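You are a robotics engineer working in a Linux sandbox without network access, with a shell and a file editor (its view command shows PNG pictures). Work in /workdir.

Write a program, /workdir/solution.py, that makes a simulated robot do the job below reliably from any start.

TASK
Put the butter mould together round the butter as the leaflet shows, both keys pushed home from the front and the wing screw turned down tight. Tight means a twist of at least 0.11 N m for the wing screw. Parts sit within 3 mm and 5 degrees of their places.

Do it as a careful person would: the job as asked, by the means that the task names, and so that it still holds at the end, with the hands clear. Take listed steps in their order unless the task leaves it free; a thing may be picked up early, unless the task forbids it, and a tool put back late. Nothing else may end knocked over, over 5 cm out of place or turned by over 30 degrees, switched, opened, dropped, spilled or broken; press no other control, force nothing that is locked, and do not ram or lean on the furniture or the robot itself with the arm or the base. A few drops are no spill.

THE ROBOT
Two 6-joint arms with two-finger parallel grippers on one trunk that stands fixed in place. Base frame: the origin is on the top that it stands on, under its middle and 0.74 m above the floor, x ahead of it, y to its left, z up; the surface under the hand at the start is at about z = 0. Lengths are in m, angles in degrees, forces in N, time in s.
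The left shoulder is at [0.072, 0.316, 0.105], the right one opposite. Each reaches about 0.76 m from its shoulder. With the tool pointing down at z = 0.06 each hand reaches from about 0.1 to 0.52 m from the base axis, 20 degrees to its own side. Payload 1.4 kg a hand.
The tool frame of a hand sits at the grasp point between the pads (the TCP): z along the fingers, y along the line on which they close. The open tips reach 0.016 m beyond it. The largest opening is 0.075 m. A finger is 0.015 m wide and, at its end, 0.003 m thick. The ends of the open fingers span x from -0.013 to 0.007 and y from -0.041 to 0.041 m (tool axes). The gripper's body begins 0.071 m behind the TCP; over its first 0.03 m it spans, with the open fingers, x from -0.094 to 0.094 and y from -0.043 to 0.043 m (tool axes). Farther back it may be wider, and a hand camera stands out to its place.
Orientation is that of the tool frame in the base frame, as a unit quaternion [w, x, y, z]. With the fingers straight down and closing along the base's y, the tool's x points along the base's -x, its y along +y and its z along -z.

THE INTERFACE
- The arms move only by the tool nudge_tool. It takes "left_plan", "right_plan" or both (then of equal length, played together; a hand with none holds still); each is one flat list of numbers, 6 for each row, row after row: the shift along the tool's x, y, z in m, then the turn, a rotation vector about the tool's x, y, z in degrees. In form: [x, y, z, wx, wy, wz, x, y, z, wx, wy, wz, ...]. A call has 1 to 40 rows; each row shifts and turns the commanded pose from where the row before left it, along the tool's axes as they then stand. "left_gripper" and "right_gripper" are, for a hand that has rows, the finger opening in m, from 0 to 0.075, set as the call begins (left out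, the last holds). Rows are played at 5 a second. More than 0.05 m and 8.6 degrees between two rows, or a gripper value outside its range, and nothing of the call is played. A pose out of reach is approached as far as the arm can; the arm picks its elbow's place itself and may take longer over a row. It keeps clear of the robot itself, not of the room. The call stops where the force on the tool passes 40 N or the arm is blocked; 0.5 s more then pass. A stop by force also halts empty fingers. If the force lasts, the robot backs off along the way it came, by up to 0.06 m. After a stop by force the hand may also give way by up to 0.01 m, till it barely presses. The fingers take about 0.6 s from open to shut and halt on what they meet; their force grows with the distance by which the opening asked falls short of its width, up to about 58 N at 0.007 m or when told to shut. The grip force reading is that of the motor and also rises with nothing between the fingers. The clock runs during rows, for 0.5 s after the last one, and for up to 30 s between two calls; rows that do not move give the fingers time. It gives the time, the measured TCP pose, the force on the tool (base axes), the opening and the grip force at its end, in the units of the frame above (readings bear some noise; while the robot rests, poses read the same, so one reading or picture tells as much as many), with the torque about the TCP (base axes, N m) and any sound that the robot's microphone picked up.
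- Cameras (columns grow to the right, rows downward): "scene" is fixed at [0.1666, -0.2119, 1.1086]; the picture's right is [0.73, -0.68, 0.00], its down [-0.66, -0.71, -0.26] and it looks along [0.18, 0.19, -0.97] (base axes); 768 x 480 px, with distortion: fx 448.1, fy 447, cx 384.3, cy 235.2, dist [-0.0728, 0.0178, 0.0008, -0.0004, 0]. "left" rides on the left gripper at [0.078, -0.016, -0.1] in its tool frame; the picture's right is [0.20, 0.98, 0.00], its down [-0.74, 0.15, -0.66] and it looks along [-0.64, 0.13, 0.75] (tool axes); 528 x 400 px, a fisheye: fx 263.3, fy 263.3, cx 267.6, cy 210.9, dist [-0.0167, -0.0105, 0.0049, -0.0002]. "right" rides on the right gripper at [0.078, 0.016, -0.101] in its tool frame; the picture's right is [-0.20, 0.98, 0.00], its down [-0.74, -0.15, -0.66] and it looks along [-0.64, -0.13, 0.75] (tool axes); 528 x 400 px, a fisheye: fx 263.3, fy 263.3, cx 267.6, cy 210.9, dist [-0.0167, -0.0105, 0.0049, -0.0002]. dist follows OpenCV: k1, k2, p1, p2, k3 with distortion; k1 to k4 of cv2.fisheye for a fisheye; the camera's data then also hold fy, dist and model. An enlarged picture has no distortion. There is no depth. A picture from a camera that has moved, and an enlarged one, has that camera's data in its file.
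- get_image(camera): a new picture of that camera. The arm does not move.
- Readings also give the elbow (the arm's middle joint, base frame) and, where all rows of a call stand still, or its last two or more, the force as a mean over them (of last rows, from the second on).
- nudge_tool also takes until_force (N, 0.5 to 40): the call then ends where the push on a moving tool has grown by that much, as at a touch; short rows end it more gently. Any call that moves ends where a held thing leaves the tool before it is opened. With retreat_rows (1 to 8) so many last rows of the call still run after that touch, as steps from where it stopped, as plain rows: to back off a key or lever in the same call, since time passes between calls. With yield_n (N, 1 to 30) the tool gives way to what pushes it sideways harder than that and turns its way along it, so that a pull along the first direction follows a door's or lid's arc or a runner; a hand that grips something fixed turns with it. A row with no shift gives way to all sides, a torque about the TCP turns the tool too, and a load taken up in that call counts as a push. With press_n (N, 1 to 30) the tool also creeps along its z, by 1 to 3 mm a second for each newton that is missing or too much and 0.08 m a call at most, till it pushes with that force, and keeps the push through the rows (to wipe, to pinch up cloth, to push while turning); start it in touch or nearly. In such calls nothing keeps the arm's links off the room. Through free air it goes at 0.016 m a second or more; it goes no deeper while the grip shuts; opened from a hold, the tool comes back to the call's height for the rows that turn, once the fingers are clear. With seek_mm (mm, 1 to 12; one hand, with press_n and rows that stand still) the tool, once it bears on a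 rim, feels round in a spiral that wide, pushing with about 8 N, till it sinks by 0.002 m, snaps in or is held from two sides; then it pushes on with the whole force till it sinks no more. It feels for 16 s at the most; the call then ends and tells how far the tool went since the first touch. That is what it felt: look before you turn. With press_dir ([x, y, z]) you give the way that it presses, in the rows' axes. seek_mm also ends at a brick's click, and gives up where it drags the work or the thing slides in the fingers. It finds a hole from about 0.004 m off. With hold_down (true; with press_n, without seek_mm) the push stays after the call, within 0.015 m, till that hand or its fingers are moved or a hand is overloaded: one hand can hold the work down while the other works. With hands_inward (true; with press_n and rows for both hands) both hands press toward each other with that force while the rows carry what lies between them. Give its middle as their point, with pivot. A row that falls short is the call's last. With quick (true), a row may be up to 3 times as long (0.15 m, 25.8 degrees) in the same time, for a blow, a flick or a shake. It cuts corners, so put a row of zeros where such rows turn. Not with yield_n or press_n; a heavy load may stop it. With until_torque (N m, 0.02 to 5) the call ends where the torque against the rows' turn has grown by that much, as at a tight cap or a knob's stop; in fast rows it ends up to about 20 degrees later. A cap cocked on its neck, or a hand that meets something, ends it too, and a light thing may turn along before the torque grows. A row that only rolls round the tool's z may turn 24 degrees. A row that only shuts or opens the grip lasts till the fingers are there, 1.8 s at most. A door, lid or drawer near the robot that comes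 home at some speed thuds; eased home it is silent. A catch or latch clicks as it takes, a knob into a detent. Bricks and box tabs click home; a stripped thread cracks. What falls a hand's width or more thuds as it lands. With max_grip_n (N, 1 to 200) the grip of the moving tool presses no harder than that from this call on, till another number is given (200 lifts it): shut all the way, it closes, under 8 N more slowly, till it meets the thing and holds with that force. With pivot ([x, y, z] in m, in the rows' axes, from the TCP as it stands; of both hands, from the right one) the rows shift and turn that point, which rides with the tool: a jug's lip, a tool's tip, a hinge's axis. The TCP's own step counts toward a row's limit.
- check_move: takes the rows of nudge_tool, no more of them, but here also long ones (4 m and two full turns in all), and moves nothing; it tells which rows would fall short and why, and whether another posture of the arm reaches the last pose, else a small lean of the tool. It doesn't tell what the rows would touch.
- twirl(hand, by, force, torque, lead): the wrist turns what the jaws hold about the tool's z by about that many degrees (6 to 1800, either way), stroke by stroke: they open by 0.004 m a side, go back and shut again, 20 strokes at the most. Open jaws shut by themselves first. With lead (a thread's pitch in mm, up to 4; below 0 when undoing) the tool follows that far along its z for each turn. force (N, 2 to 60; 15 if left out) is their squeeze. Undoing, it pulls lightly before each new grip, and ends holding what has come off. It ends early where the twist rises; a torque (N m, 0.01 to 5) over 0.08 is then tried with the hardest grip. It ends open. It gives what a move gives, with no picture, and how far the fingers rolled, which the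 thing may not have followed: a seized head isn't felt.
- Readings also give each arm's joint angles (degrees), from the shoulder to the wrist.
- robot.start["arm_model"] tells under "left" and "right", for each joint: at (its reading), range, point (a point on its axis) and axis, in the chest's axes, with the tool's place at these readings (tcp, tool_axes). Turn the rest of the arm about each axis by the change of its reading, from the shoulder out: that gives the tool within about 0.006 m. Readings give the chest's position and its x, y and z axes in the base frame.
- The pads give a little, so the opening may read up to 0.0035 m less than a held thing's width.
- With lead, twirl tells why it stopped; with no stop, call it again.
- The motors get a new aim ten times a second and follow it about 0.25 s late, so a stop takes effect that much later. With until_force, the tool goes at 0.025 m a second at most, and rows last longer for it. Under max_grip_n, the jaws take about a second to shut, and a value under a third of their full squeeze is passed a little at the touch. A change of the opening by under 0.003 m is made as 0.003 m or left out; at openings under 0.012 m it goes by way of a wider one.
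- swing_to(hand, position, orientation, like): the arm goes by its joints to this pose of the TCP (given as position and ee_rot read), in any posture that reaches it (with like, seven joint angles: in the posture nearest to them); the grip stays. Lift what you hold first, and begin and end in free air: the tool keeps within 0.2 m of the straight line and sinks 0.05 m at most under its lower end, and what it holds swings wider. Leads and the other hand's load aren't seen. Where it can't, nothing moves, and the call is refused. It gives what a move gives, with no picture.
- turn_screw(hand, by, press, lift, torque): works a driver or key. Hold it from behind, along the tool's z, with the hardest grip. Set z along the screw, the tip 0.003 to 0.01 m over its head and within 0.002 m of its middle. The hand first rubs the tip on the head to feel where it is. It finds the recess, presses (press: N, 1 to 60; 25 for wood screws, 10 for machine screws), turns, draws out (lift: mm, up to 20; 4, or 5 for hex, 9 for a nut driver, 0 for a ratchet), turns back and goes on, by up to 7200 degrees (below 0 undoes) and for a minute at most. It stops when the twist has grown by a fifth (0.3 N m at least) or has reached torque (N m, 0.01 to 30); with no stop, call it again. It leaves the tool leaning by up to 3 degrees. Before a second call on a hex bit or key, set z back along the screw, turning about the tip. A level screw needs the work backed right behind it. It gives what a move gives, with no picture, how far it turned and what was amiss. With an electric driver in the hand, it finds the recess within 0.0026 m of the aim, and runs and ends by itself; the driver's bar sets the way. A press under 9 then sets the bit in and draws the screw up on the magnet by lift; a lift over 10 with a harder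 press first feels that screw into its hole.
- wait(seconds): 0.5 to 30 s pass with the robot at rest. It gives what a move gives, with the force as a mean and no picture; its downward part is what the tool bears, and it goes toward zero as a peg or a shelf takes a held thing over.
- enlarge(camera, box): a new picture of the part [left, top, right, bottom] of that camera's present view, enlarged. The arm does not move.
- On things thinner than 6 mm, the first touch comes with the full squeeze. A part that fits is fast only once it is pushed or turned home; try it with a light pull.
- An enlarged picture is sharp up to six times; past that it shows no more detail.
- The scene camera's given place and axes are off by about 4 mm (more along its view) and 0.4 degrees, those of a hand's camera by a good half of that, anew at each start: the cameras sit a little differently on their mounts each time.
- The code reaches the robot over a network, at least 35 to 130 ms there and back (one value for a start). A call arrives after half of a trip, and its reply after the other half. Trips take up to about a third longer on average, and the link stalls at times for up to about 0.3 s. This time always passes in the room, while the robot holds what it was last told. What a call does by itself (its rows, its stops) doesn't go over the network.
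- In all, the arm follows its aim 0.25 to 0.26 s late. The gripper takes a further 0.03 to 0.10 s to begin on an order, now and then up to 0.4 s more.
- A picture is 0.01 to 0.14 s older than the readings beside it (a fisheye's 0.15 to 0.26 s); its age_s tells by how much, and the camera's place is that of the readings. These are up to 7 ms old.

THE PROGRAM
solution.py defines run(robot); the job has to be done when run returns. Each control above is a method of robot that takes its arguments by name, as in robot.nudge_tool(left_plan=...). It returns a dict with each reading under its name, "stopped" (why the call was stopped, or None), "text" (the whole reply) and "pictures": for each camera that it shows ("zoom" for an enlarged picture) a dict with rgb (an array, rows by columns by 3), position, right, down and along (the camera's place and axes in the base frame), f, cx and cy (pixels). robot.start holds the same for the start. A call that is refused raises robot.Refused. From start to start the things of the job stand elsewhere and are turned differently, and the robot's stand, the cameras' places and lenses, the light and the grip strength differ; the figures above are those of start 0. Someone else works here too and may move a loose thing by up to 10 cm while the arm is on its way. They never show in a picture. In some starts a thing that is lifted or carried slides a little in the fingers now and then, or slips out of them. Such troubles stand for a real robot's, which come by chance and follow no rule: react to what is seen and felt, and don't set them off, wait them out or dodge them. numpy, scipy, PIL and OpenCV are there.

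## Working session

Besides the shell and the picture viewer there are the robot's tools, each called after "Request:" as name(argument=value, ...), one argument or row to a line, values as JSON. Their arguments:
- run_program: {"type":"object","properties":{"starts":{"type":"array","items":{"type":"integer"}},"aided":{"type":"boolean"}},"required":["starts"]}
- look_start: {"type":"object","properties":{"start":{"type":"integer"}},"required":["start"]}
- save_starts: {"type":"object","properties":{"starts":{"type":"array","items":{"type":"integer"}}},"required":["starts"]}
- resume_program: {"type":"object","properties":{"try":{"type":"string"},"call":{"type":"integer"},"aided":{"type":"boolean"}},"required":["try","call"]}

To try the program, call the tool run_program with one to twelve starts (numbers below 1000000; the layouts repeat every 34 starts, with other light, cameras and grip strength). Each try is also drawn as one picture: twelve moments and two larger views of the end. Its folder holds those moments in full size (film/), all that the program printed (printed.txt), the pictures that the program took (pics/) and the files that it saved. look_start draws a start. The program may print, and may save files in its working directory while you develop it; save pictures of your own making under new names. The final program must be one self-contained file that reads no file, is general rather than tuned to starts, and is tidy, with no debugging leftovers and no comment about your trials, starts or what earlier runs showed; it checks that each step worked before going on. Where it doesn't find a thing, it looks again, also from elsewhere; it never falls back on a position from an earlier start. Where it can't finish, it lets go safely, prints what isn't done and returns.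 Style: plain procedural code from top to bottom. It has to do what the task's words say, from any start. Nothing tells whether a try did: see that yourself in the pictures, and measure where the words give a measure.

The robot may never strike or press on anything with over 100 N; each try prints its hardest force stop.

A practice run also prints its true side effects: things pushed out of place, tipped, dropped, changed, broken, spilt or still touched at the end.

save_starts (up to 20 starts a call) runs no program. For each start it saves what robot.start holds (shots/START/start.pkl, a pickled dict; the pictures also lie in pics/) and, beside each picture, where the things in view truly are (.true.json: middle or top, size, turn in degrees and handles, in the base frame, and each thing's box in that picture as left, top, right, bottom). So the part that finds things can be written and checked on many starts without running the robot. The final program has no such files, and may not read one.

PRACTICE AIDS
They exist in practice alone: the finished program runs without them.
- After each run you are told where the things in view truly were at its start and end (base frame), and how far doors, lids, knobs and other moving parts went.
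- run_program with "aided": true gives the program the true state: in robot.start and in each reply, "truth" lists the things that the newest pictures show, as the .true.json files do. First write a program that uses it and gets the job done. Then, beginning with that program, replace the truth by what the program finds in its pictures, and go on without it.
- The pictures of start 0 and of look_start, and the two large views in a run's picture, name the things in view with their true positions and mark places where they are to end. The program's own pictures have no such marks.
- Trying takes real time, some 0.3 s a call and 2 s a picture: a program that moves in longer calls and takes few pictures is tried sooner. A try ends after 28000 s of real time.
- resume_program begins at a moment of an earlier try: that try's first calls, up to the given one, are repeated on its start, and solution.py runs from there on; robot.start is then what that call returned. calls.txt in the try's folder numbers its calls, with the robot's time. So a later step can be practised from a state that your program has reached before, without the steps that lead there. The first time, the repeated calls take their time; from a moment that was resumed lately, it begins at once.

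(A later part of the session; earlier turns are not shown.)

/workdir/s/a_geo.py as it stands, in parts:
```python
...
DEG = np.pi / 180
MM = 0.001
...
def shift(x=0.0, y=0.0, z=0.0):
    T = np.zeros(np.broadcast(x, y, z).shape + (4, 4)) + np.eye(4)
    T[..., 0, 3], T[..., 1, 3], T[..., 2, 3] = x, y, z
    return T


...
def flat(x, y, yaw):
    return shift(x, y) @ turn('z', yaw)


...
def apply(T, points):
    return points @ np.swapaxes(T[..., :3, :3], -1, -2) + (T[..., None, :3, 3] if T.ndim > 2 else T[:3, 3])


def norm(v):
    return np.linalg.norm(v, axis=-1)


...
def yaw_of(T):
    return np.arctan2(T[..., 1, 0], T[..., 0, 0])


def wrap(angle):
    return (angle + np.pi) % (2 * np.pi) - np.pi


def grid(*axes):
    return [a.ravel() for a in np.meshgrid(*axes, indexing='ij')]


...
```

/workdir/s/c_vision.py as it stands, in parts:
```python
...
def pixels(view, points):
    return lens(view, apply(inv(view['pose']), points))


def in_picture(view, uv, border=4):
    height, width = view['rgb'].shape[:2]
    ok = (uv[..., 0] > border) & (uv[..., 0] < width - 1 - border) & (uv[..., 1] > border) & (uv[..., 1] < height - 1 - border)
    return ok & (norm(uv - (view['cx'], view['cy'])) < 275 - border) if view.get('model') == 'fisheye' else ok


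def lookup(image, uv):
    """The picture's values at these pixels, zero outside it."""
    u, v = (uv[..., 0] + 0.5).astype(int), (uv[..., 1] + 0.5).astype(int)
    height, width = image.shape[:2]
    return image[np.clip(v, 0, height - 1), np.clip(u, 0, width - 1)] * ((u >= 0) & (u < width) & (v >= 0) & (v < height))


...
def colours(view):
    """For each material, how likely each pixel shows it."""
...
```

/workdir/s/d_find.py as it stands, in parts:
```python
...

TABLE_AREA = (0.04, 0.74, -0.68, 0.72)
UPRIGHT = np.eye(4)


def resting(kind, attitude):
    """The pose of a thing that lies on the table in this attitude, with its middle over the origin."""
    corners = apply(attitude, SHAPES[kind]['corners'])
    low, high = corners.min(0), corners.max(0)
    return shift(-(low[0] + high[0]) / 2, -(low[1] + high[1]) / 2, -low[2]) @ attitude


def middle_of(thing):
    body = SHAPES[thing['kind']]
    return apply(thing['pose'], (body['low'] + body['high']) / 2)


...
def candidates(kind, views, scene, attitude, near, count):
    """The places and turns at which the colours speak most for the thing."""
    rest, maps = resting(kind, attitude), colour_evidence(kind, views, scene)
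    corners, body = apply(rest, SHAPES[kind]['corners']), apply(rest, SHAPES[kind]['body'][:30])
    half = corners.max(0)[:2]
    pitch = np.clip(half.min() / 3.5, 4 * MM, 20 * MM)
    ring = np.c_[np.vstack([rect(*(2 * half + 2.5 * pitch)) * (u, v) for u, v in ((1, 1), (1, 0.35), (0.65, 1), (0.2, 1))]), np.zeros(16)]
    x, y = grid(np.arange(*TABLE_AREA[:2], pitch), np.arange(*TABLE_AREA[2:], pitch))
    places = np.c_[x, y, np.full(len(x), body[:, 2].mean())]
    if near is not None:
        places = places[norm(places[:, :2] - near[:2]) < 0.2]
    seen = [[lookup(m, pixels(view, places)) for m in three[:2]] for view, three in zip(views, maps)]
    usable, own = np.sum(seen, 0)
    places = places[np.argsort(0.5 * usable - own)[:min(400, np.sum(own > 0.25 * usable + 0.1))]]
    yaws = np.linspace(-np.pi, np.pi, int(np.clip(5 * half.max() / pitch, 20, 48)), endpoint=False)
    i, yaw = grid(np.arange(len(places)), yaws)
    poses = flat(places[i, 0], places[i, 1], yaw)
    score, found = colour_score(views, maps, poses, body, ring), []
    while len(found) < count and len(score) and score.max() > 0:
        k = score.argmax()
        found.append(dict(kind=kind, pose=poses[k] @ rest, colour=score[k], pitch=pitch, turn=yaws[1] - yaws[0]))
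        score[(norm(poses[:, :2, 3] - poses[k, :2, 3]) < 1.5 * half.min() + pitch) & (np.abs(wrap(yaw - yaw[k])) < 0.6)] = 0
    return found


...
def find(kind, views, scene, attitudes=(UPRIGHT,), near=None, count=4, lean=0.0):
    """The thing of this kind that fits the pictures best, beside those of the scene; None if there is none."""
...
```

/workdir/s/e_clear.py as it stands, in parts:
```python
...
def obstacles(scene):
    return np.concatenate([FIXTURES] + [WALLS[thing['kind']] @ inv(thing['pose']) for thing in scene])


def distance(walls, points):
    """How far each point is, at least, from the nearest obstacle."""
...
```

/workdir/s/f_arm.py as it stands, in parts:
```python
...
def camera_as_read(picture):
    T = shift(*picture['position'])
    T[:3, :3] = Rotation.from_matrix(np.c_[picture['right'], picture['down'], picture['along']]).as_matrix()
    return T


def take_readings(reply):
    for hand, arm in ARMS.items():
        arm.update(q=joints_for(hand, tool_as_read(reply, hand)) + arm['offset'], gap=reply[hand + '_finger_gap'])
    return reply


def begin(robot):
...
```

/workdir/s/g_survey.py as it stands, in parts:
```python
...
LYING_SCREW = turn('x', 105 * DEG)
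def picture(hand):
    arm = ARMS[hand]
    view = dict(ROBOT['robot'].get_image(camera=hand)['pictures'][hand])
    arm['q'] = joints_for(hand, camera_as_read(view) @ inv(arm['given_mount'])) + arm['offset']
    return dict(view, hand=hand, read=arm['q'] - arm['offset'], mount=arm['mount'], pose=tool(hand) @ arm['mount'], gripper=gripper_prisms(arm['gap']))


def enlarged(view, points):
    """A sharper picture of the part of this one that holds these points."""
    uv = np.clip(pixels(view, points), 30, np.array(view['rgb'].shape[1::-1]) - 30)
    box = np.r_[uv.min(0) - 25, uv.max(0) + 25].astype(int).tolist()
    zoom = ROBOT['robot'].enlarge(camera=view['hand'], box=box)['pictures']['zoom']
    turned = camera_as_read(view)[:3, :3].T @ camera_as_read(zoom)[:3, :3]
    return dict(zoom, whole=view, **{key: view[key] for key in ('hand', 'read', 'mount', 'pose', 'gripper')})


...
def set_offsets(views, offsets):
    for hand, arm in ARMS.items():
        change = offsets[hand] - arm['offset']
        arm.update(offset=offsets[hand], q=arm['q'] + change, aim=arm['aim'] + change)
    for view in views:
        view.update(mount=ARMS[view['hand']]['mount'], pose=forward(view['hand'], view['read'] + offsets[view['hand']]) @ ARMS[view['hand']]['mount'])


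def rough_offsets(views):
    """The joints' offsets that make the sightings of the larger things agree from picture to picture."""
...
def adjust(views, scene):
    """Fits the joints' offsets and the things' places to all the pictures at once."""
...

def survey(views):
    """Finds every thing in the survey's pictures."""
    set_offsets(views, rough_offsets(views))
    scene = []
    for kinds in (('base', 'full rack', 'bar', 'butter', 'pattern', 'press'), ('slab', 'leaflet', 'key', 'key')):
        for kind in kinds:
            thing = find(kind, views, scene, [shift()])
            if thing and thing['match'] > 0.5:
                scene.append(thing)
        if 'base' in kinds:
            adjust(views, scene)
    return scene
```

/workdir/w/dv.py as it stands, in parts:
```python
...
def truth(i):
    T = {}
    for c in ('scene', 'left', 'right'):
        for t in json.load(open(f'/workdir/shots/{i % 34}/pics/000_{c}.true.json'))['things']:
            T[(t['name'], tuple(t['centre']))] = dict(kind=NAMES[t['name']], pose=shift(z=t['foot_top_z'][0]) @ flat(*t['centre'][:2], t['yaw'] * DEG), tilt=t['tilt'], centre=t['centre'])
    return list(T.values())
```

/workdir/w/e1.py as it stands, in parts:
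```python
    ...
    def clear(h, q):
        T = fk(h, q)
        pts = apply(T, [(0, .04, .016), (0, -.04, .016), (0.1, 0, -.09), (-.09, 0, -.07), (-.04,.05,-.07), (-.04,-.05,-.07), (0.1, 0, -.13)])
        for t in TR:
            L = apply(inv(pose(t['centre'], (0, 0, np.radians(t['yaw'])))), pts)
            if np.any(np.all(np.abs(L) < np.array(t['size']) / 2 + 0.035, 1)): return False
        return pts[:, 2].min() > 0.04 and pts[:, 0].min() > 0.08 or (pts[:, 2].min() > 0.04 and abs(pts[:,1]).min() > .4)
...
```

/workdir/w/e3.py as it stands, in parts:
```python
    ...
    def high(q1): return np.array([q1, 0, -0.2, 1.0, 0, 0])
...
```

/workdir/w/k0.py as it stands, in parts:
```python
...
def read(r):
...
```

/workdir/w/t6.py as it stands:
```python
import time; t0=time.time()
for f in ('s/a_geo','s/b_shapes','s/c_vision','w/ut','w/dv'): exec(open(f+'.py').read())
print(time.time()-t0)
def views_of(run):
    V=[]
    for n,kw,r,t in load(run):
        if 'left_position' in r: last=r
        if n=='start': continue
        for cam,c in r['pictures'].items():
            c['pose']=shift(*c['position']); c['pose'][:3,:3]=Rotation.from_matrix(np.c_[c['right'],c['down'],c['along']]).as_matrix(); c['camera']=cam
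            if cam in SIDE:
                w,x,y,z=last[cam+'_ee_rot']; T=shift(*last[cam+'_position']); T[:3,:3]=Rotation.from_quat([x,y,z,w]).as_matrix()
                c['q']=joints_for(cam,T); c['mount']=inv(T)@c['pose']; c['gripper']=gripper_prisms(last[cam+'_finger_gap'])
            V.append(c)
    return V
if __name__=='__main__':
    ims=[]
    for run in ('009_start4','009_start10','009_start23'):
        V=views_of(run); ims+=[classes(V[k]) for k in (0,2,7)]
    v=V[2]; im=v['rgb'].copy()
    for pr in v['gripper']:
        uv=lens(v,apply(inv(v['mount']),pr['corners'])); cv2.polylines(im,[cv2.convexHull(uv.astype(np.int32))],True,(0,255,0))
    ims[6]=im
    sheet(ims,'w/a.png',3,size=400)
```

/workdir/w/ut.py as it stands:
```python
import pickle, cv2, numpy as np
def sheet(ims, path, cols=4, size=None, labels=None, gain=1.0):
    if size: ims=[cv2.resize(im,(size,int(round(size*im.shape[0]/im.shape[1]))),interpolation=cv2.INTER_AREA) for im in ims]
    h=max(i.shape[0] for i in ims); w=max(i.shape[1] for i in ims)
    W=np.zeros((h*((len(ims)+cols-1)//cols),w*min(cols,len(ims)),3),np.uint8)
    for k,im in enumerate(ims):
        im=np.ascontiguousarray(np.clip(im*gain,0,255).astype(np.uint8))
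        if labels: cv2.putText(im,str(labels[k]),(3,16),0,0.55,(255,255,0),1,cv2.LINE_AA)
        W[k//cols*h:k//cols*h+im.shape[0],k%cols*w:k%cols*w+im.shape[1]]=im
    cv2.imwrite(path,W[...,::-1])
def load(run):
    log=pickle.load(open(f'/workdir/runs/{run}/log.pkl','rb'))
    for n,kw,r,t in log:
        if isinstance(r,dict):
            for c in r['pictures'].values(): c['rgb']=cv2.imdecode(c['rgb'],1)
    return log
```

```bash
cd /workdir; cat w/t8.py w/t10.py w/lay.py; python3 w/lay.py; cat w/e5.py; ls runs/009_start0 runs/009_start0/*
```

```text
__name__='x'
exec(open('w/t6.py').read()); exec(open('s/d_find.py').read())
import sys
np.set_printoptions(precision=2, suppress=True, linewidth=200)
def err(t,tr):
    k={'full rack':'rack'}.get(t['kind'],t['kind'])
    c=[u for u in tr if u['kind']==k]; 
    if not c: return '?'
    u=min(c,key=lambda u:norm(middle_of(t)[:2]-u['centre'][:2])); d=norm(middle_of(t)[:2]-u['centre'][:2])*1e3
    a=wrap(yaw_of(t['pose'])-yaw_of(u['pose']))/DEG
    if k not in('key','rack','leaflet'): a=(a+90)%180-90
    return ('!!' if d>25 or abs(a)>10 else '')+f"{d:.0f}/{a:.0f}/{t['match']:.2f}/{t['colour']:.1f}"
if sys.argv[1]=='scene':
  for i in range(24):
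    c=pickle.load(open(f'shots/{i}/start.pkl','rb'))['pictures']['scene']; c['pose']=shift(*c['position']); c['pose'][:3,:3]=Rotation.from_matrix(np.c_[c['right'],c['down'],c['along']]).as_matrix()
    tr=truth(i); scene=[]; o=[]; t0=time.time()
    for kind in ('base','full rack','bar','butter','pattern','press'):
        t=find(kind,[c],scene)
        if t: scene.append(t)
        o.append(kind[:4]+' '+(err(t,tr) if t else '-'))
    print(i,' | '.join(o),round(time.time()-t0,1))
if sys.argv[1]=='hand':
  for i in (0,4,10,23):
    V=views_of(f'009_start{i}')[1:]; tr=truth(i)
    for k,c in enumerate(V):
        scene=[]; o=[]; t0=time.time()
        for kind in ('base','full rack','bar','butter','pattern','press'):
            t=find(kind,[c],scene,count=2,lean=3.0)
            if t and t['match']>.66: scene.append(t)
            if t: o.append(kind[:4]+' '+err(t,tr).replace('!!','')+f"/{t['edges']}")
        print(i,k,' | '.join(o),round(time.time()-t0,1))
for f in ('s/a_geo','s/b_shapes','s/c_vision','s/d_find','s/e_clear','w/ut','w/dv'): exec(open(f+'.py').read())
import sys,time
np.set_printoptions(precision=2, suppress=True, linewidth=200)
LIFT=dict(pattern=(0,0,.02),butter=(0,0,.02),side=(0,0,.06),end=(0,0,.035),press=(0,0,.02),bar=(0,0,.044),key=(0,-.04,.003),screw=(0,0,.028))
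h='left'
for r,dy in ((.30,0),(.34,0),(.32,15),(.38,20)):
    B=shift(.06,.3)@turn('z',-.2)@shift(r)@turn('z',(-90+dy)*DEG); scene=[dict(kind='base',pose=B)]; print('r',r,'dyaw',dy)
    for name,kind,place in STEPS:
        w,op,f,G=PARTS[kind]; T=B@place
        if kind=='screw': T=T@turn('z',np.pi/2)
        P=np.array([B@shift(*np.multiply(LIFT[kind],u))@inv(B)@T for u in (0,.5,1)])
        q=joints_for(h,P[:,None]@G); lw=leeway(q).min(0); q=np.nan_to_num(q)
        c=clearance(h,q,gripper_balls(h,w+.006),obstacles(scene if kind not in('pattern','key') else scene[1:]+[dict(kind='base',pose=shift(z=-.008*(kind=='pattern'))@B)]) if kind!='key' else obstacles(scene[:1])).min(0)
        ok=np.flatnonzero((lw>1*DEG)&(c>.001)); ok=ok[np.argsort(-np.minimum(c[ok],.008)+.002*np.arccos(-G[ok,2,2])+.02*np.abs(G[ok,0,3]))]
        if name not in('front side','second end board'): print('   ',f'{name:16s}',len(ok),*[f"[x{(G[k,:3,3]@G[k,:3,0]*0+G[k,0,3])*1e3:.0f} z{G[k,2,3]*1e3:.0f} t{np.arcsin(G[k,2,0])/DEG:.0f} c{c[k]*1e3:.0f} l{lw[k]/DEG:.0f} r{q[0,k,5]/DEG:.0f}]" for k in ok[:5]])
        scene.append(dict(kind=kind,pose=T))
import json,pickle,numpy as np
for i in range(24):
    T={}
    for c in ('scene','left','right'):
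        for t in json.load(open(f'shots/{i}/pics/000_{c}.true.json'))['things']:
            T[(t['name'],tuple(t['centre']))]=t
    s=pickle.load(open(f'shots/{i}/start.pkl','rb'))
    ab={'mould base':'M','pattern block':'Pa','block of butter':'Bu','pressing block':'Pr','wooden key':'K','bridge bar':'Br','drying block':'D','leaflet':'L','butter slab':'S'}
    out=[]
    for n in ab:
        for k,t in T.items():
            if k[0]==n: out.append(f"{ab[n]}({t['centre'][0]*1000:.0f},{t['centre'][1]*1000:.0f},{t['yaw']:.0f})")
    p=s['pictures']['scene']
    z=[t['foot_top_z'][0] for t in T.values() if t['name']=='mould base']
    print(i,' '.join(out),'cam',np.round(p['position'],2),round(p['f']),z, p['rgb'].shape[:2], s['pictures']['left']['f'])
    if i==0: sz={t['name']:t['size'] for t in T.values()}
    for t in T.values():
        if t['size']!=sz[t['name']] or t['tilt']: print('   ',t)
0 M(442,229,38) Pa(179,32,130) Bu(463,-50,118) Pr(407,-219,86) K(324,-8,-73) K(219,-133,38) Br(205,262,66) D(390,563,-96) L(706,-109,-90) S(458,-5,-85) cam [ 0.17 -0.21  1.11] 448 [0.0] (480, 768) 263.3
1 M(418,166,-81) Pa(217,-8,123) Bu(484,-76,-95) Pr(401,-253,21) K(275,-137,-126) K(276,-322,69) Br(578,242,77) D(397,463,-93) L(670,-143,-90) S(484,-76,-95) cam [-0.07  0.76  1.26] 610 [0.0] (480, 768) 263.3
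2 M(439,104,-88) Pa(189,-73,-22) Bu(434,-198,-115) Pr(596,67,26) K(287,-247,-102) K(358,-390,43) Br(182,174,-80) D(419,413,-70) L(661,-263,-82) S(446,-156,-103) cam [-0.03 -0.62  0.83] 508 [0.0] (480, 768) 263.3
3 M(427,103,-163) Pa(514,-143,-89) Bu(339,-143,94) Pr(441,-317,161) K(182,-159,-92) K(318,-362,80) Br(137,28,-69) D(453,367,-84) L(697,-275,-91) S(348,-97,-88) cam [-0.12  0.74  1.29] 610 [0.0] (480, 768) 263.3
4 M(408,111,-89) Pa(409,-298,123) Bu(289,-146,-89) Pr(567,200,-175) K(264,-263,-66) K(383,-414,-148) Br(190,61,-44) D(431,404,-116) L(644,-295,-79) S(289,-146,-89) cam [-0.69  0.87  0.52] 610 [0.0] (480, 768) 263.3
5 M(406,105,-103) Pa(224,-123,151) Bu(356,-157,72) Pr(482,-185,-122) K(207,-224,-75) K(294,-278,13) Br(196,120,-114) D(316,375,-76) L(668,-204,-87) S(340,-145,-89) cam [-0.26  0.5   0.89] 576 [0.0] (480, 768) 263.3
6 M(423,238,91) Pa(149,122,91) Bu(330,20,-95) Pr(429,-121,167) K(187,-4,162) K(221,-161,-154) Br(238,247,-97) D(389,552,-69) L(631,-56,-92) S(330,20,-95) cam [ 0.08 -0.39  0.95] 509 [0.0] (480, 768) 263.3
7 M(388,151,90) Pa(389,-73,-134) Bu(482,-60,-97) Pr(452,-230,105) K(281,-76,-84) K(392,-367,130) Br(176,122,-109) D(451,434,-92) L(681,-88,-97) S(482,-60,-97) cam [-0.12  0.73  1.21] 610 [0.0] (480, 768) 263.3
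8 M(420,253,-99) Pa(524,-11,-115) Bu(393,-4,-68) Pr(623,211,6) K(367,-180,161) K(362,-250,-172) Br(256,266,-81) D(393,542,-120) L(717,-87,-91) S(393,-4,-68) cam [-0.07  0.83  1.2 ] 560 [0.0] (480, 768) 263.3
9 M(443,208,-87) Pa(203,-140,110) Bu(428,-56,175) Pr(411,-209,86) K(287,-100,-165) K(323,-181,-116) Br(286,143,-77) D(385,471,-99) L(647,6,-94) S(408,-27,-99) cam [-0.11  0.9   1.07] 610 [0.0] (480, 768) 263.3
10 M(239,51,71) Pa(268,-186,158) Bu(423,-122,-86) Pr(410,-328,92) K(144,-233,9) K(209,-361,150) Br(522,51,95) D(372,363,-109) L(703,-256,-93) S(423,-122,-86) cam [-0.03  0.84  1.24] 610 [0.0] (480, 768) 263.3
    {'name': 'wing screw', 'centre': [0.393, 0.168, 0.013], 'size': [0.05, 0.026, 0.054], 'yaw': -19.0, 'tilt': 105, 'foot_top_z': [-0.006, 0.033]}
11 M(370,297,-94) Pa(177,-155,23) Bu(434,10,-22) Pr(520,310,167) K(302,51,-71) K(173,-19,122) Br(195,271,75) D(313,549,-90) L(629,8,-98) S(416,34,-101) cam [-0.15 -0.41  0.8 ] 505 [0.0] (480, 768) 263.3
12 M(399,36,91) Pa(434,-342,-40) Bu(431,-185,-93) Pr(137,-192,77) K(299,-128,-70) K(339,-227,115) Br(142,73,-110) D(480,364,-120) L(639,-249,-94) S(431,-185,-93) cam [-0.52  1.32  1.07] 610 [0.0] (480, 768) 263.3
13 M(477,284,-16) Pa(395,-247,14) Bu(403,-39,-87) Pr(518,-3,58) K(283,-16,145) K(387,-150,-175) Br(189,187,90) D(319,517,-82) L(708,-56,-93) S(387,-17,-69) cam [-0.02 -0.4   0.86] 607 [0.0] (480, 768) 263.3
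14 M(464,195,20) Pa(274,-72,-87) Bu(408,-49,-100) Pr(414,-252,-153) K(276,-199,161) K(342,-335,63) Br(190,100,43) D(345,457,-99) L(625,-229,-99) S(408,-49,-100) cam [-0.31  1.2   1.31] 610 [0.0] (480, 768) 263.3
15 M(445,181,-95) Pa(231,5,-111) Bu(405,-85,-90) Pr(509,-141,5) K(237,-100,75) K(354,-224,-106) Br(174,170,-171) D(436,449,-106) L(686,-170,-87) S(405,-85,-90) cam [-0.52  0.85  0.94] 610 [0.0] (480, 768) 263.3
16 M(385,250,-92) Pa(193,-26,-122) Bu(454,31,-61) Pr(434,-139,131) K(319,-73,-162) K(316,-188,34) Br(197,279,-98) D(435,530,-121) L(678,-122,-98) S(454,31,-61) cam [0.05 0.66 0.94] 438 [0.0] (480, 768) 263.3
17 M(393,189,87) Pa(194,49,-66) Bu(397,-47,44) Pr(495,-8,84) K(222,-70,-63) K(286,-232,-121) Br(171,244,92) D(369,475,-85) L(656,-1,-95) S(380,-37,-91) cam [-0.15 -0.24  0.92] 528 [0.0] (480, 768) 263.3
18 M(497,334,-2) Pa(214,36,109) Bu(377,47,-80) Pr(405,-109,-173) K(255,-58,-96) K(289,-211,54) Br(204,261,118) D(293,525,-87) L(585,-83,-94) S(377,47,-80) cam [-0.17 -0.25  0.85] 472 [0.0] (480, 768) 263.3
    {'name': 'wing screw', 'centre': [0.405, 0.195, 0.013], 'size': [0.05, 0.026, 0.054], 'yaw': 47.0, 'tilt': 105, 'foot_top_z': [-0.006, 0.033]}
19 M(461,206,5) Pa(495,-71,-85) Bu(415,-130,90) Pr(479,-233,171) K(369,-219,121) K(250,-235,-178) Br(177,6,53) D(401,443,-115) L(709,-110,-85) S(406,-81,-93) cam [-0.36  1.12  1.4 ] 610 [0.0] (480, 768) 263.3
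20 M(446,222,177) Pa(195,210,129) Bu(272,-99,167) Pr(412,-120,-144) K(157,-196,-128) K(267,-260,95) Br(337,44,172) D(412,451,-114) L(593,-121,-89) S(291,-97,-95) cam [-0.29  0.81  1.14] 610 [0.0] (480, 768) 263.3
21 M(425,203,179) Pa(190,315,-120) Bu(405,15,-90) Pr(532,65,-144) K(336,-151,103) Br(561,374,178) D(353,548,-107) L(716,-63,-89) S(405,15,-90) cam [ 0.24 -0.58  0.76] 510 [0.0] (480, 768) 263.3
22 M(517,242,1) Pa(187,233,-52) Bu(396,-98,-87) Pr(539,63,92) K(262,-31,132) K(220,-166,83) Br(245,90,-166) D(312,429,-89) L(708,-159,-90) S(396,-98,-87) cam [-0.28 -0.62  1.14] 610 [0.0] (480, 768) 263.3
    {'name': 'wing screw', 'centre': [0.442, 0.103, 0.013], 'size': [0.05, 0.026, 0.054], 'yaw': 110.0, 'tilt': 105, 'foot_top_z': [-0.006, 0.033], 'box': [531, 121, 555, 167]}
23 M(426,-151,89) Pa(99,-449,-149) Bu(333,-378,-88) Pr(458,-493,-5) K(231,-484,-64) K(290,-561,-64) Br(218,-133,-136) D(363,120,-83) L(658,-345,-81) S(333,-378,-88) cam [-0.09 -0.89  1.22] 610 [0.0] (480, 768) 263.3

arms = {h: {} for h in SIDE}
S = {}
def take(r):
    for h in SIDE:
        w, x, y, z = r[h + '_ee_rot']; T = shift(*r[h + '_position']); T[:3, :3] = Rotation.from_quat([x, y, z, w]).as_matrix()
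        arms[h].update(T=T, q=joints_for(h, T), F=np.r_[r[h + '_wrist_force'], r[h + '_wrist_torque']])
def play(h, path, grip=None, **kw):
    for i in range(0, len(path), 40):
        rows = []
        for q in path[i:i + 40]:
            v = step_of(inv(forward(h, arms[h]['aim'])) @ forward(h, q)); arms[h]['aim'] = q
            rows += list(v[:3]) + list(v[3:] / DEG)
        a = {h + '_plan': [float(v) for v in rows]}
        if grip is not None: a[h + '_gripper'] = grip
        r = S['robot'].nudge_tool(**a, **kw); take(r)
        if r['stopped'] or any('out of reach' in k for k in r): print('STOP', r['stopped'], [(k, r[k]) for k in r if 'out of reach' in k])
def line(h, a, b):
    T = forward(h, a + (b - a) * np.linspace(0, 1, 201)[:, None]); D = inv(T[:-1]) @ T[1:]
    n = int(200 * max(norm(D[:, :3, 3]).max() / 0.045, Rotation.from_matrix(D[:, :3, :3]).magnitude().max() / (8 * DEG))) + 1
    return list(a + (b - a) * (np.arange(n)[:, None] + 1) / n)
def go(h, q, **kw): play(h, line(h, arms[h]['aim'], q), **kw)

def run(robot):
    S['robot'] = robot; take(robot.start)
    for h in SIDE: arms[h]['aim'] = arms[h]['q']
    h = 'right'
    q = arms[h]['q'].copy(); q[1:4] = np.array([-15, -5, 80]) * DEG
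    go(h, q)
    rng = np.random.default_rng(0)
    for yaw, tilt in ((80, 0), (0, 10)):
        G = shift(0.06, -0.3) @ turn('z', 0.3) @ shift(0.3, 0, 0.12) @ turn('z', yaw * DEG) @ turn('y', np.pi - tilt * DEG)
        q0 = joints_for(h, G); print('q0', q0 / DEG); go(h, q0)
        down = np.sign(q0 - joints_for(h, shift(z=0.01) @ G)); down[[0, 4, 5]] = 1
        print('down', (q0 - joints_for(h, shift(z=0.01) @ G)) / DEG)
        for name, prof in (('A', [2, 1, 0]), ('B', [2, 1.2, .8, .5, .3, .15, .05, 0]), ('C', [2, 1.6, 1.4, 1.2, 1, .8, .6, .4, .2, 0]), ('D', [2, -1.2, 1, -.9, .8, -.7, .6, -.5, .4, -.3, .2, -.1, 0])):
            E = []
            for k in range(5):
                q = q0 + rng.normal(size=6) * 0.2 * DEG
                prof2 = [prof[0] / 2, prof[0]] + prof
                play(h, [q - down * p * DEG * (0.7 if name == 'D' else 1) for p in prof2])
                E.append(np.r_[(arms[h]['q'] - q) / DEG, (arms[h]['T'] - forward(h, q))[:3, 3] / MM])
            print(name, np.mean(E, 0), np.std(E, 0, ddof=1))
        # slow creep down
        q = arms[h]['aim']; E = []
        for k in range(1, 13):
            play(h, [joints_for(h, shift(z=-0.001 * k) @ forward(h, q))]); E.append((arms[h]['T'] - forward(h, q))[:3, 3] / MM)
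        print(np.round(E, 1).T)
runs/009_start0/calls.txt
runs/009_start0/film.png
runs/009_start0/log.pkl
runs/009_start0/printed.txt
runs/009_start0/solution.py

runs/009_start0:
calls.txt
film
film.png
log.pkl
pics
printed.txt
solution.py

runs/009_start0/film:
00_0s.png
01_5s.png
02_5s.png
03_5s.png
04_11s.png
05_19s.png
06_19s.png
07_25s.png
08_31s.png
09_37s.png
10_37s.png
11_41s.png

runs/009_start0/pics:
000_left.json
000_left.png
000_right.json
000_right.png
000_scene.json
000_scene.png
004_scene.json
004_scene.png
006_left.json
006_left.png
009_left.json
009_left.png
011_left.json
011_left.png
014_left.json
014_left.png
018_right.json
018_right.png
020_right.json
020_right.png
023_right.json
023_right.png
026_right.json
026_right.png
```

View /workdir/start0/pics/000_scene.png

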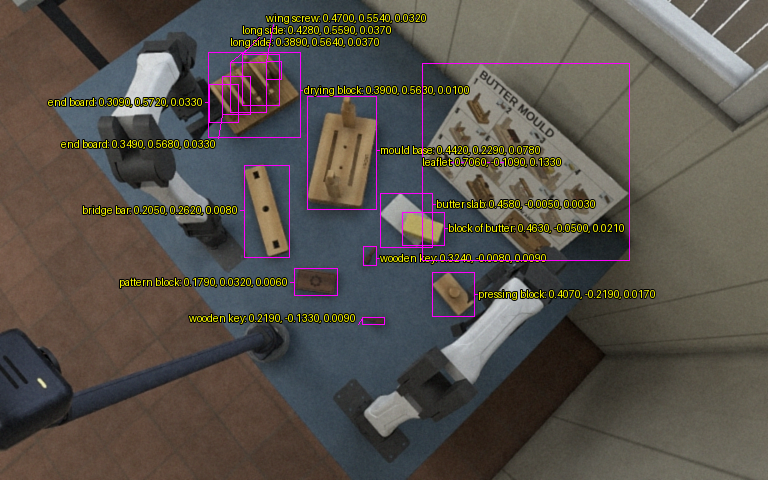

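```bash
cd /workdir; cat > w/env.py <<'E'
import time,sys,glob
for f in sorted(glob.glob('/workdir/s/[a-x]_*.py'))+['/workdir/w/ut.py','/workdir/w/dv.py']: exec(compile(open(f).read(),f,'exec'))
np.set_printoptions(precision=2, suppress=True, linewidth=200)
def err(t,tr):
    k={'full rack':'rack'}.get(t['kind'],t['kind'])
    c=[u for u in tr if u['kind']==k]
    if not c: return '?'
    at=middle_of(t) if k!='leaflet' else t['pose'][:3,3]
    u=min(c,key=lambda u:norm(at[:2]-u['centre'][:2])); d=norm(at[:2]-u['centre'][:2])*1e3
    a=wrap(yaw_of(t['pose'])-yaw_of(u['pose']))/DEG
    if k not in('key','rack','leaflet','base'): a=(a+90)%180-90
    return ('!!' if d>25 or abs(a)>10 else '')+f"{d:.0f}/{a:.0f}/{t.get('match',0):.2f}/{t.get('colour',0):.1f}"
class Rep:
    Refused=KeyError
    def __init__(s,log): s.log=log; s.start=log[0][2]
def survey_views(run):
    log=load(run); R=Rep(log); THINGS.clear()
    for a in ARMS.values(): a['offset']=np.zeros(6)
    begin(R); V=[]
    for n,kw,r,t in log[1:]:
        if n=='nudge_tool' and isinstance(r,dict): take_readings(r)
        elif n=='get_image' and kw['camera']!='scene': R.get_image=lambda camera:r; V.append(picture(kw['camera']))
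        if len(V)==8: break
    return V
E
cat > w/t.py <<'E'
exec(open('/workdir/w/env.py').read())
ims=[]
for i in (10,23):
    V=survey_views(f'009_start{i}'); ims+=[v['rgb'] for v in V]
sheet(ims,'w/a.png',4,330,labels=list(range(16)),gain=1.2)
E
python3 w/t.py
```

```text
(no output)
```

View /workdir/w/a.png

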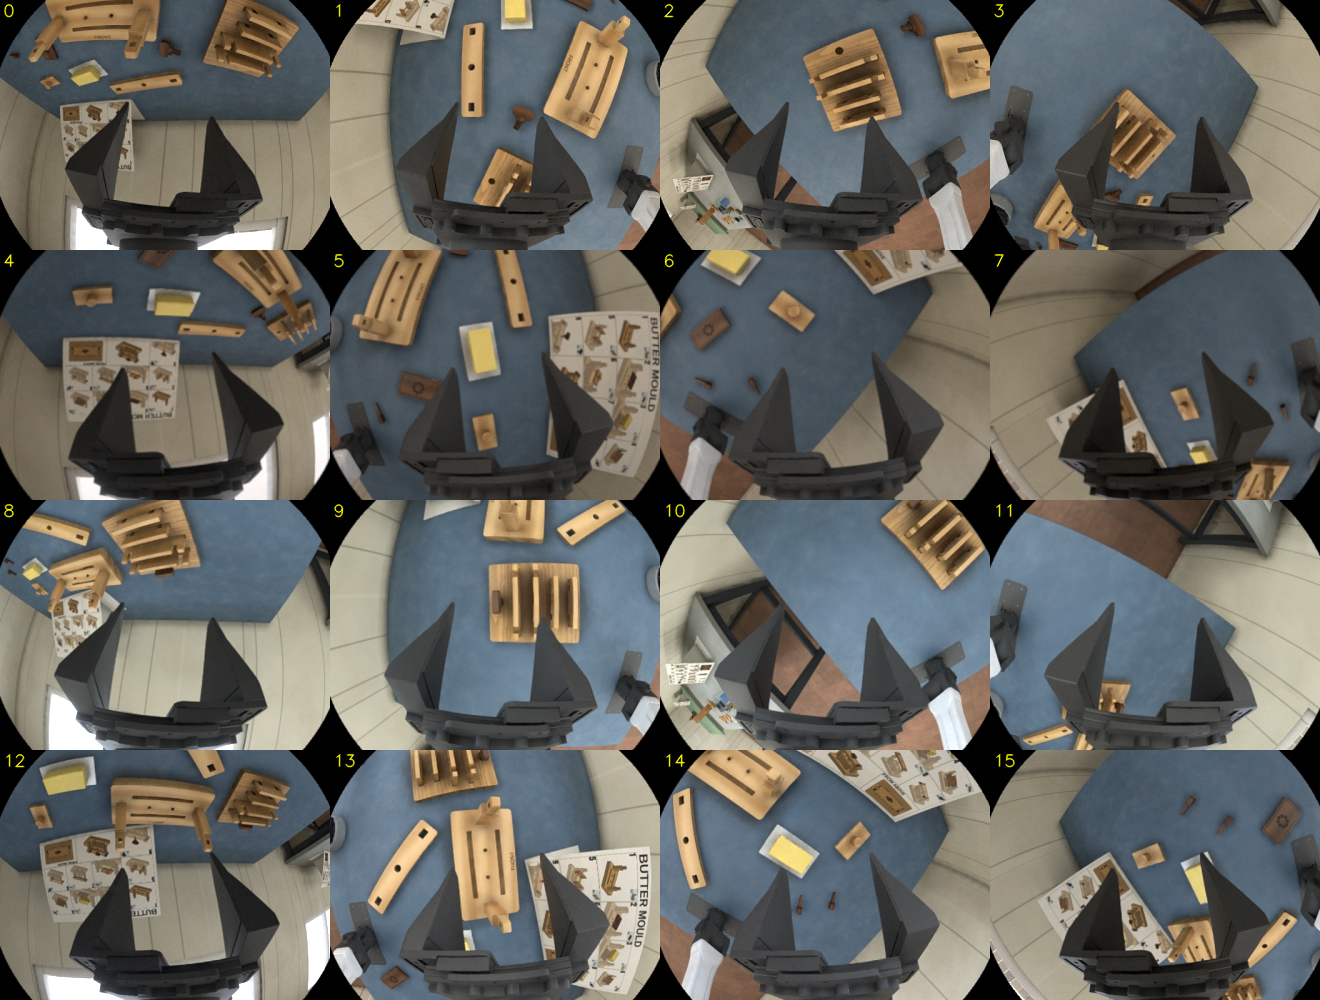

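```bash
cd /workdir; python3 - <<'E'
import re
s=open('s/d_find.py').read()
s=s.replace("""TABLE_AREA = (0.04, 0.74, -0.68, 0.72)
UPRIGHT = np.eye(4)
""","""CELL = 0.005
CELLS = np.stack(np.meshgrid(np.arange(-0.1, 0.85, CELL), np.arange(-0.85, 0.9, CELL), [0.0]), -1)[:, :, 0]
TABLE = {'inland': np.where(CELLS[..., 0] > 0, 1.0, 0.0)}
UPRIGHT = np.eye(4)


def on_map(chart, points):
    return lookup(chart, (points[..., :2] - CELLS[0, 0, :2]) / CELL)
""")
s=s.replace("""    return shift(-(low[0] + high[0]) / 2, -(low[1] + high[1]) / 2, -low[2]) @ attitude""",
"""    return shift(-(low[0] + high[0]) / 2, -(low[1] + high[1]) / 2, SHAPES['slab']['high'][2] * (kind == 'butter') - low[2]) @ attitude""")
s=s.replace("""    x, y = grid(np.arange(*TABLE_AREA[:2], pitch), np.arange(*TABLE_AREA[2:], pitch))
    places = np.c_[x, y, np.full(len(x), body[:, 2].mean())]
    if near is not None:
        places = places[norm(places[:, :2] - near[:2]) < 0.2]
""","""    x, y = grid(np.arange(0.03, 0.8, pitch), np.arange(-0.8, 0.8, pitch))
    places = np.c_[x, y, np.full(len(x), body[:, 2].mean())]
    places = places[(on_map(TABLE['inland'], places) > 0.01) & (True if near is None else norm(places[:, :2] - near[:2]) < 0.2)]
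""")
s+='''

def chart_table(views):
    """Charts how far each spot lies inside the table's edge, and returns the leaflet, whose foot covers a strip of it."""
    seen = [pixels(view, CELLS) for view in views]
    blue = np.max([lookup(colours(view)['table'], uv) * in_picture(view, uv) for view, uv in zip(views, seen)], 0) > 0.7
    count, labels, stats, _ = cv2.connectedComponentsWithStats(cv2.morphologyEx(np.uint8(blue), cv2.MORPH_OPEN, np.ones((3, 3))))
    top = np.zeros(blue.shape, np.uint8)
    cv2.fillConvexPoly(top, cv2.convexHull(cv2.findNonZero(np.uint8(labels == 1 + stats[1:, cv2.CC_STAT_AREA].argmax()))), 1)
    TABLE['inland'] = cv2.distanceTransform(top, cv2.DIST_L2, 3) * CELL
    along, deep = grid(np.linspace(-200, 200, 17), (-88, -70))
    strips = [np.c_[along, deep], np.c_[along, -193 - deep]] + [np.c_[np.full(3, end), (-88, -75, -62)] for end in (-222, 222)]
    x, y, yaw = grid(np.arange(0.45, 0.85, 0.008), np.arange(-0.6, 0.6, 0.015), np.arange(-115, -64, 4) * DEG)
    poses = flat(x, y, yaw)
    foot, front, left, right = (on_map(blue, apply(poses, np.c_[strip, 0 * strip[:, 0]] * MM)).mean(1) for strip in strips)
    score = front - foot + 0.25 * (left + right)
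    return dict(kind='leaflet', pose=poses[score.argmax()])
'''
open('s/d_find.py','w').write(s)
s=open('s/g_survey.py').read()
s=s.replace("    turned = camera_as_read(view)[:3, :3].T @ camera_as_read(zoom)[:3, :3]\n","")
s=s[:s.index('def survey(views)')]+'''def survey(views):
    """Finds the things in the survey's pictures."""
    set_offsets(views, rough_offsets(views))
    scene = [chart_table(views)]
    for kind in ('base', 'full rack', 'bar', 'butter', 'pattern', 'press'):
        thing = find(kind, views, scene)
        if thing and thing['match'] > 0.5:
            scene.append(thing)
    adjust(views, scene)
    scene[0] = chart_table(views)
    for kind, attitude in (('slab', UPRIGHT), ('screw', LYING_SCREW), ('key', UPRIGHT), ('key', UPRIGHT)):
        thing = find(kind, views, scene, [attitude], count=6)
        if thing:
            scene.append(thing)
    return scene
'''
open('s/g_survey.py','w').write(s)
E
cat > w/t11.py <<'E'
exec(open('/workdir/w/env.py').read())
ims=[]
for i in (0,4,10,23):
    TABLE['inland']=np.where(CELLS[..., 0] > 0, 1.0, 0.0)
    V=survey_views(f'009_start{i}'); t0=time.time()
    scene=survey(V); THINGS[:]=scene; tr=truth(i)
    print(i,'  ',ARMS['left']['offset']/DEG,ARMS['right']['offset']/DEG,time.time()-t0)
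    print('  ',' | '.join(t['kind'][:4]+' '+err(t,tr) for t in scene))
    m=TABLE['inland']>0; print('   table x',CELLS[m][:,0].max(),'y',CELLS[m][:,1].min(),CELLS[m][:,1].max())
E
python3 w/t11.py
```

```text
0    [-0.47 -0.86  0.27  1.42 -3.37  4.51] [ 0.69 -0.04  0.14  0.32 -0.4   3.18] 6.270631790161133
   leaf 4/-1/0.00/0.0 | base 11/1/0.83/3.9 | full 13/0/0.80/3.1 | bar 10/1/0.81/2.8 | butt 8/0/0.84/2.3 | patt 8/1/0.88/3.1 | pres 6/0/0.85/4.4 | slab 9/-0/0.92/2.6 | scre !!566/2/0.39/0.2 | key 5/-2/0.74/1.7 | key !!8/-178/0.58/0.5
   table x 0.8200000000000008 y -0.4449999999999996 0.8950000000000015
4    [-1.28 -0.26  0.27  1.09 -2.51  0.8 ] [ 0.49 -0.98 -0.17  1.24  0.71  1.82] 6.415417194366455
   leaf 5/0/0.00/0.0 | base 4/0/0.82/4.0 | full 3/-1/0.82/3.6 | bar 4/0/0.85/3.2 | butt 4/-0/0.78/3.0 | patt 6/0/0.88/4.1 | pres 4/0/0.75/2.0 | slab !!347/-79/0.76/1.4 | scre !!480/64/0.34/0.4 | key 5/-3/0.82/2.7 | key 5/-1/0.83/1.0
   table x 0.8300000000000008 y -0.5999999999999998 0.8150000000000014
10    [ 0.46 -0.77 -0.39  2.38 -0.84 -1.18] [ 1.75 -0.09  0.19 -1.74  1.22  1.62] 6.441783905029297
   leaf 3/2/0.00/0.0 | base 4/1/0.80/3.9 | full 9/1/0.83/3.5 | bar 10/1/0.87/3.3 | butt 7/1/0.73/4.0 | patt 5/1/0.82/2.6 | pres 10/1/0.77/5.1 | slab !!12/13/0.49/2.5 | scre 8/2/0.86/5.2 | key 7/1/0.79/2.1 | key 3/0/0.81/1.7
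   table x 0.8350000000000009 y -0.6449999999999998 0.7650000000000016
23    [ 0.3   0.02  0.03  0.56 -0.02 -2.63] [ 0.64 -0.5  -0.05 -1.02 -0.1   2.02] 6.372788429260254
   leaf 8/2/0.00/0.0 | base !!5/-179/0.84/3.5 | full 4/1/0.82/4.2 | bar 4/0/0.88/3.2 | butt 7/0/0.84/1.9 | patt 5/-0/0.81/1.7 | pres 8/1/0.79/3.4 | slab !!394/-82/0.79/1.9 | scre !!694/6/0.42/0.4 | key 7/-1/0.82/2.0 | key !!1042/168/0.49/0.6
   table x 0.8350000000000009 y -0.84 0.5600000000000013
```

```bash
cd /workdir; python3 - <<'E'
s=open('s/d_find.py').read()
s=s.replace("""    places = places[(on_map(TABLE['inland'], places) > 0.01) & (True if near is None else norm(places[:, :2] - near[:2]) < 0.2)]
""","""    free = distance(obstacles([thing for thing in scene if {thing['kind'], kind} != {'butter', 'slab'}]), places) > 0.012
    places = places[free & (on_map(TABLE['inland'], places) > 0.01) & (True if near is None else norm(places[:, :2] - near[:2]) < near[2])]
""")
s=s.replace('''

def chart_table''','''

def spot(kind, views, scene, attitudes=(UPRIGHT,), near=None):
    """Searches all the pictures together and, if that leaves a doubt, each by itself; None where nothing fits well."""
    thing = find(kind, views, scene, attitudes, near)
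    if thing and thing['match'] > 0.75:
        return thing
    found = [thing] + [find(kind, [view], scene, attitudes, near) for view in views]
    return max((thing for thing in found if thing and thing['match'] > 0.6 and thing['colour'] > 0.4), key=lambda thing: thing['match'], default=None)


def chart_table''')
open('s/d_find.py','w').write(s)
s=open('s/g_survey.py').read()
s=s[:s.index('def survey(views)')]+'''def survey(views):
    """Finds the things in the survey's pictures."""
    set_offsets(views, rough_offsets(views))
    scene = [chart_table(views)]
    for kind in ('base', 'full rack', 'bar', 'butter', 'pattern', 'press'):
        thing = spot(kind, views, scene)
        if thing:
            scene.append(thing)
    adjust(views, scene)
    scene[0] = chart_table(views)
    for kind, attitude in (('slab', UPRIGHT), ('screw', LYING_SCREW), ('key', UPRIGHT), ('key', UPRIGHT)):
        thing = spot(kind, views, scene, [attitude], np.r_[scene[4]['pose'][:2,3],.08] if kind=='slab' else None)
        if thing:
            scene.append(thing)
    return scene
'''
open('s/g_survey.py','w').write(s)
E
python3 w/t11.py | grep -v table
```

```text
0    [-0.49 -0.87  0.26  1.42 -3.4   4.5 ] [ 0.7  -0.04  0.14  0.31 -0.41  3.19] 7.597709655761719
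   leaf 4/-1/0.00/0.0 | base !!11/-179/0.84/0.9 | full 13/0/0.80/3.1 | bar 10/1/0.80/2.8 | butt 8/0/0.84/2.3 | patt 8/1/0.89/0.5 | pres 6/0/0.84/4.4 | slab 9/-0/0.92/2.7 | key 7/-1/0.84/2.4 | key 3/-0/0.74/0.7
4    [-1.3  -0.27  0.28  1.1  -2.53  0.8 ] [ 0.47 -0.99 -0.17  1.26  0.7   1.82] 7.618811368942261
   leaf 5/0/0.00/0.0 | base 4/0/0.81/4.0 | full 3/-1/0.82/3.6 | bar 4/0/0.85/0.4 | butt 4/-0/0.77/0.5 | patt 6/0/0.88/4.1 | pres 4/0/0.76/2.0 | slab 4/-0/0.92/1.8 | key 5/-3/0.82/2.7 | key 5/-1/0.83/1.0
10    [ 0.44 -0.74 -0.4   2.36 -0.83 -1.17] [ 1.72 -0.1   0.2  -1.74  1.22  1.62] 7.70763373374939
   leaf 3/2/0.00/0.0 | base 3/1/0.80/3.9 | full 9/0/0.82/0.7 | bar 9/1/0.87/3.3 | butt 7/1/0.73/4.0 | patt 5/0/0.82/2.6 | pres 9/1/0.77/5.1 | slab 7/1/0.93/2.7 | scre 8/2/0.85/5.2 | key 7/1/0.79/2.1 | key 3/0/0.81/1.7
23    [ 0.24  0.02  0.03  0.56 -0.05 -2.63] [ 0.64 -0.53 -0.04 -0.98 -0.07  2.04] 8.290924310684204
   leaf 8/2/0.00/0.0 | base !!5/-179/0.84/3.5 | full 4/1/0.82/0.9 | bar 4/0/0.87/3.2 | butt 7/0/0.83/1.1 | patt 5/-0/0.80/1.7 | pres 8/0/0.78/1.2 | key 7/-1/0.84/1.9 | key 6/-1/0.81/2.0
```

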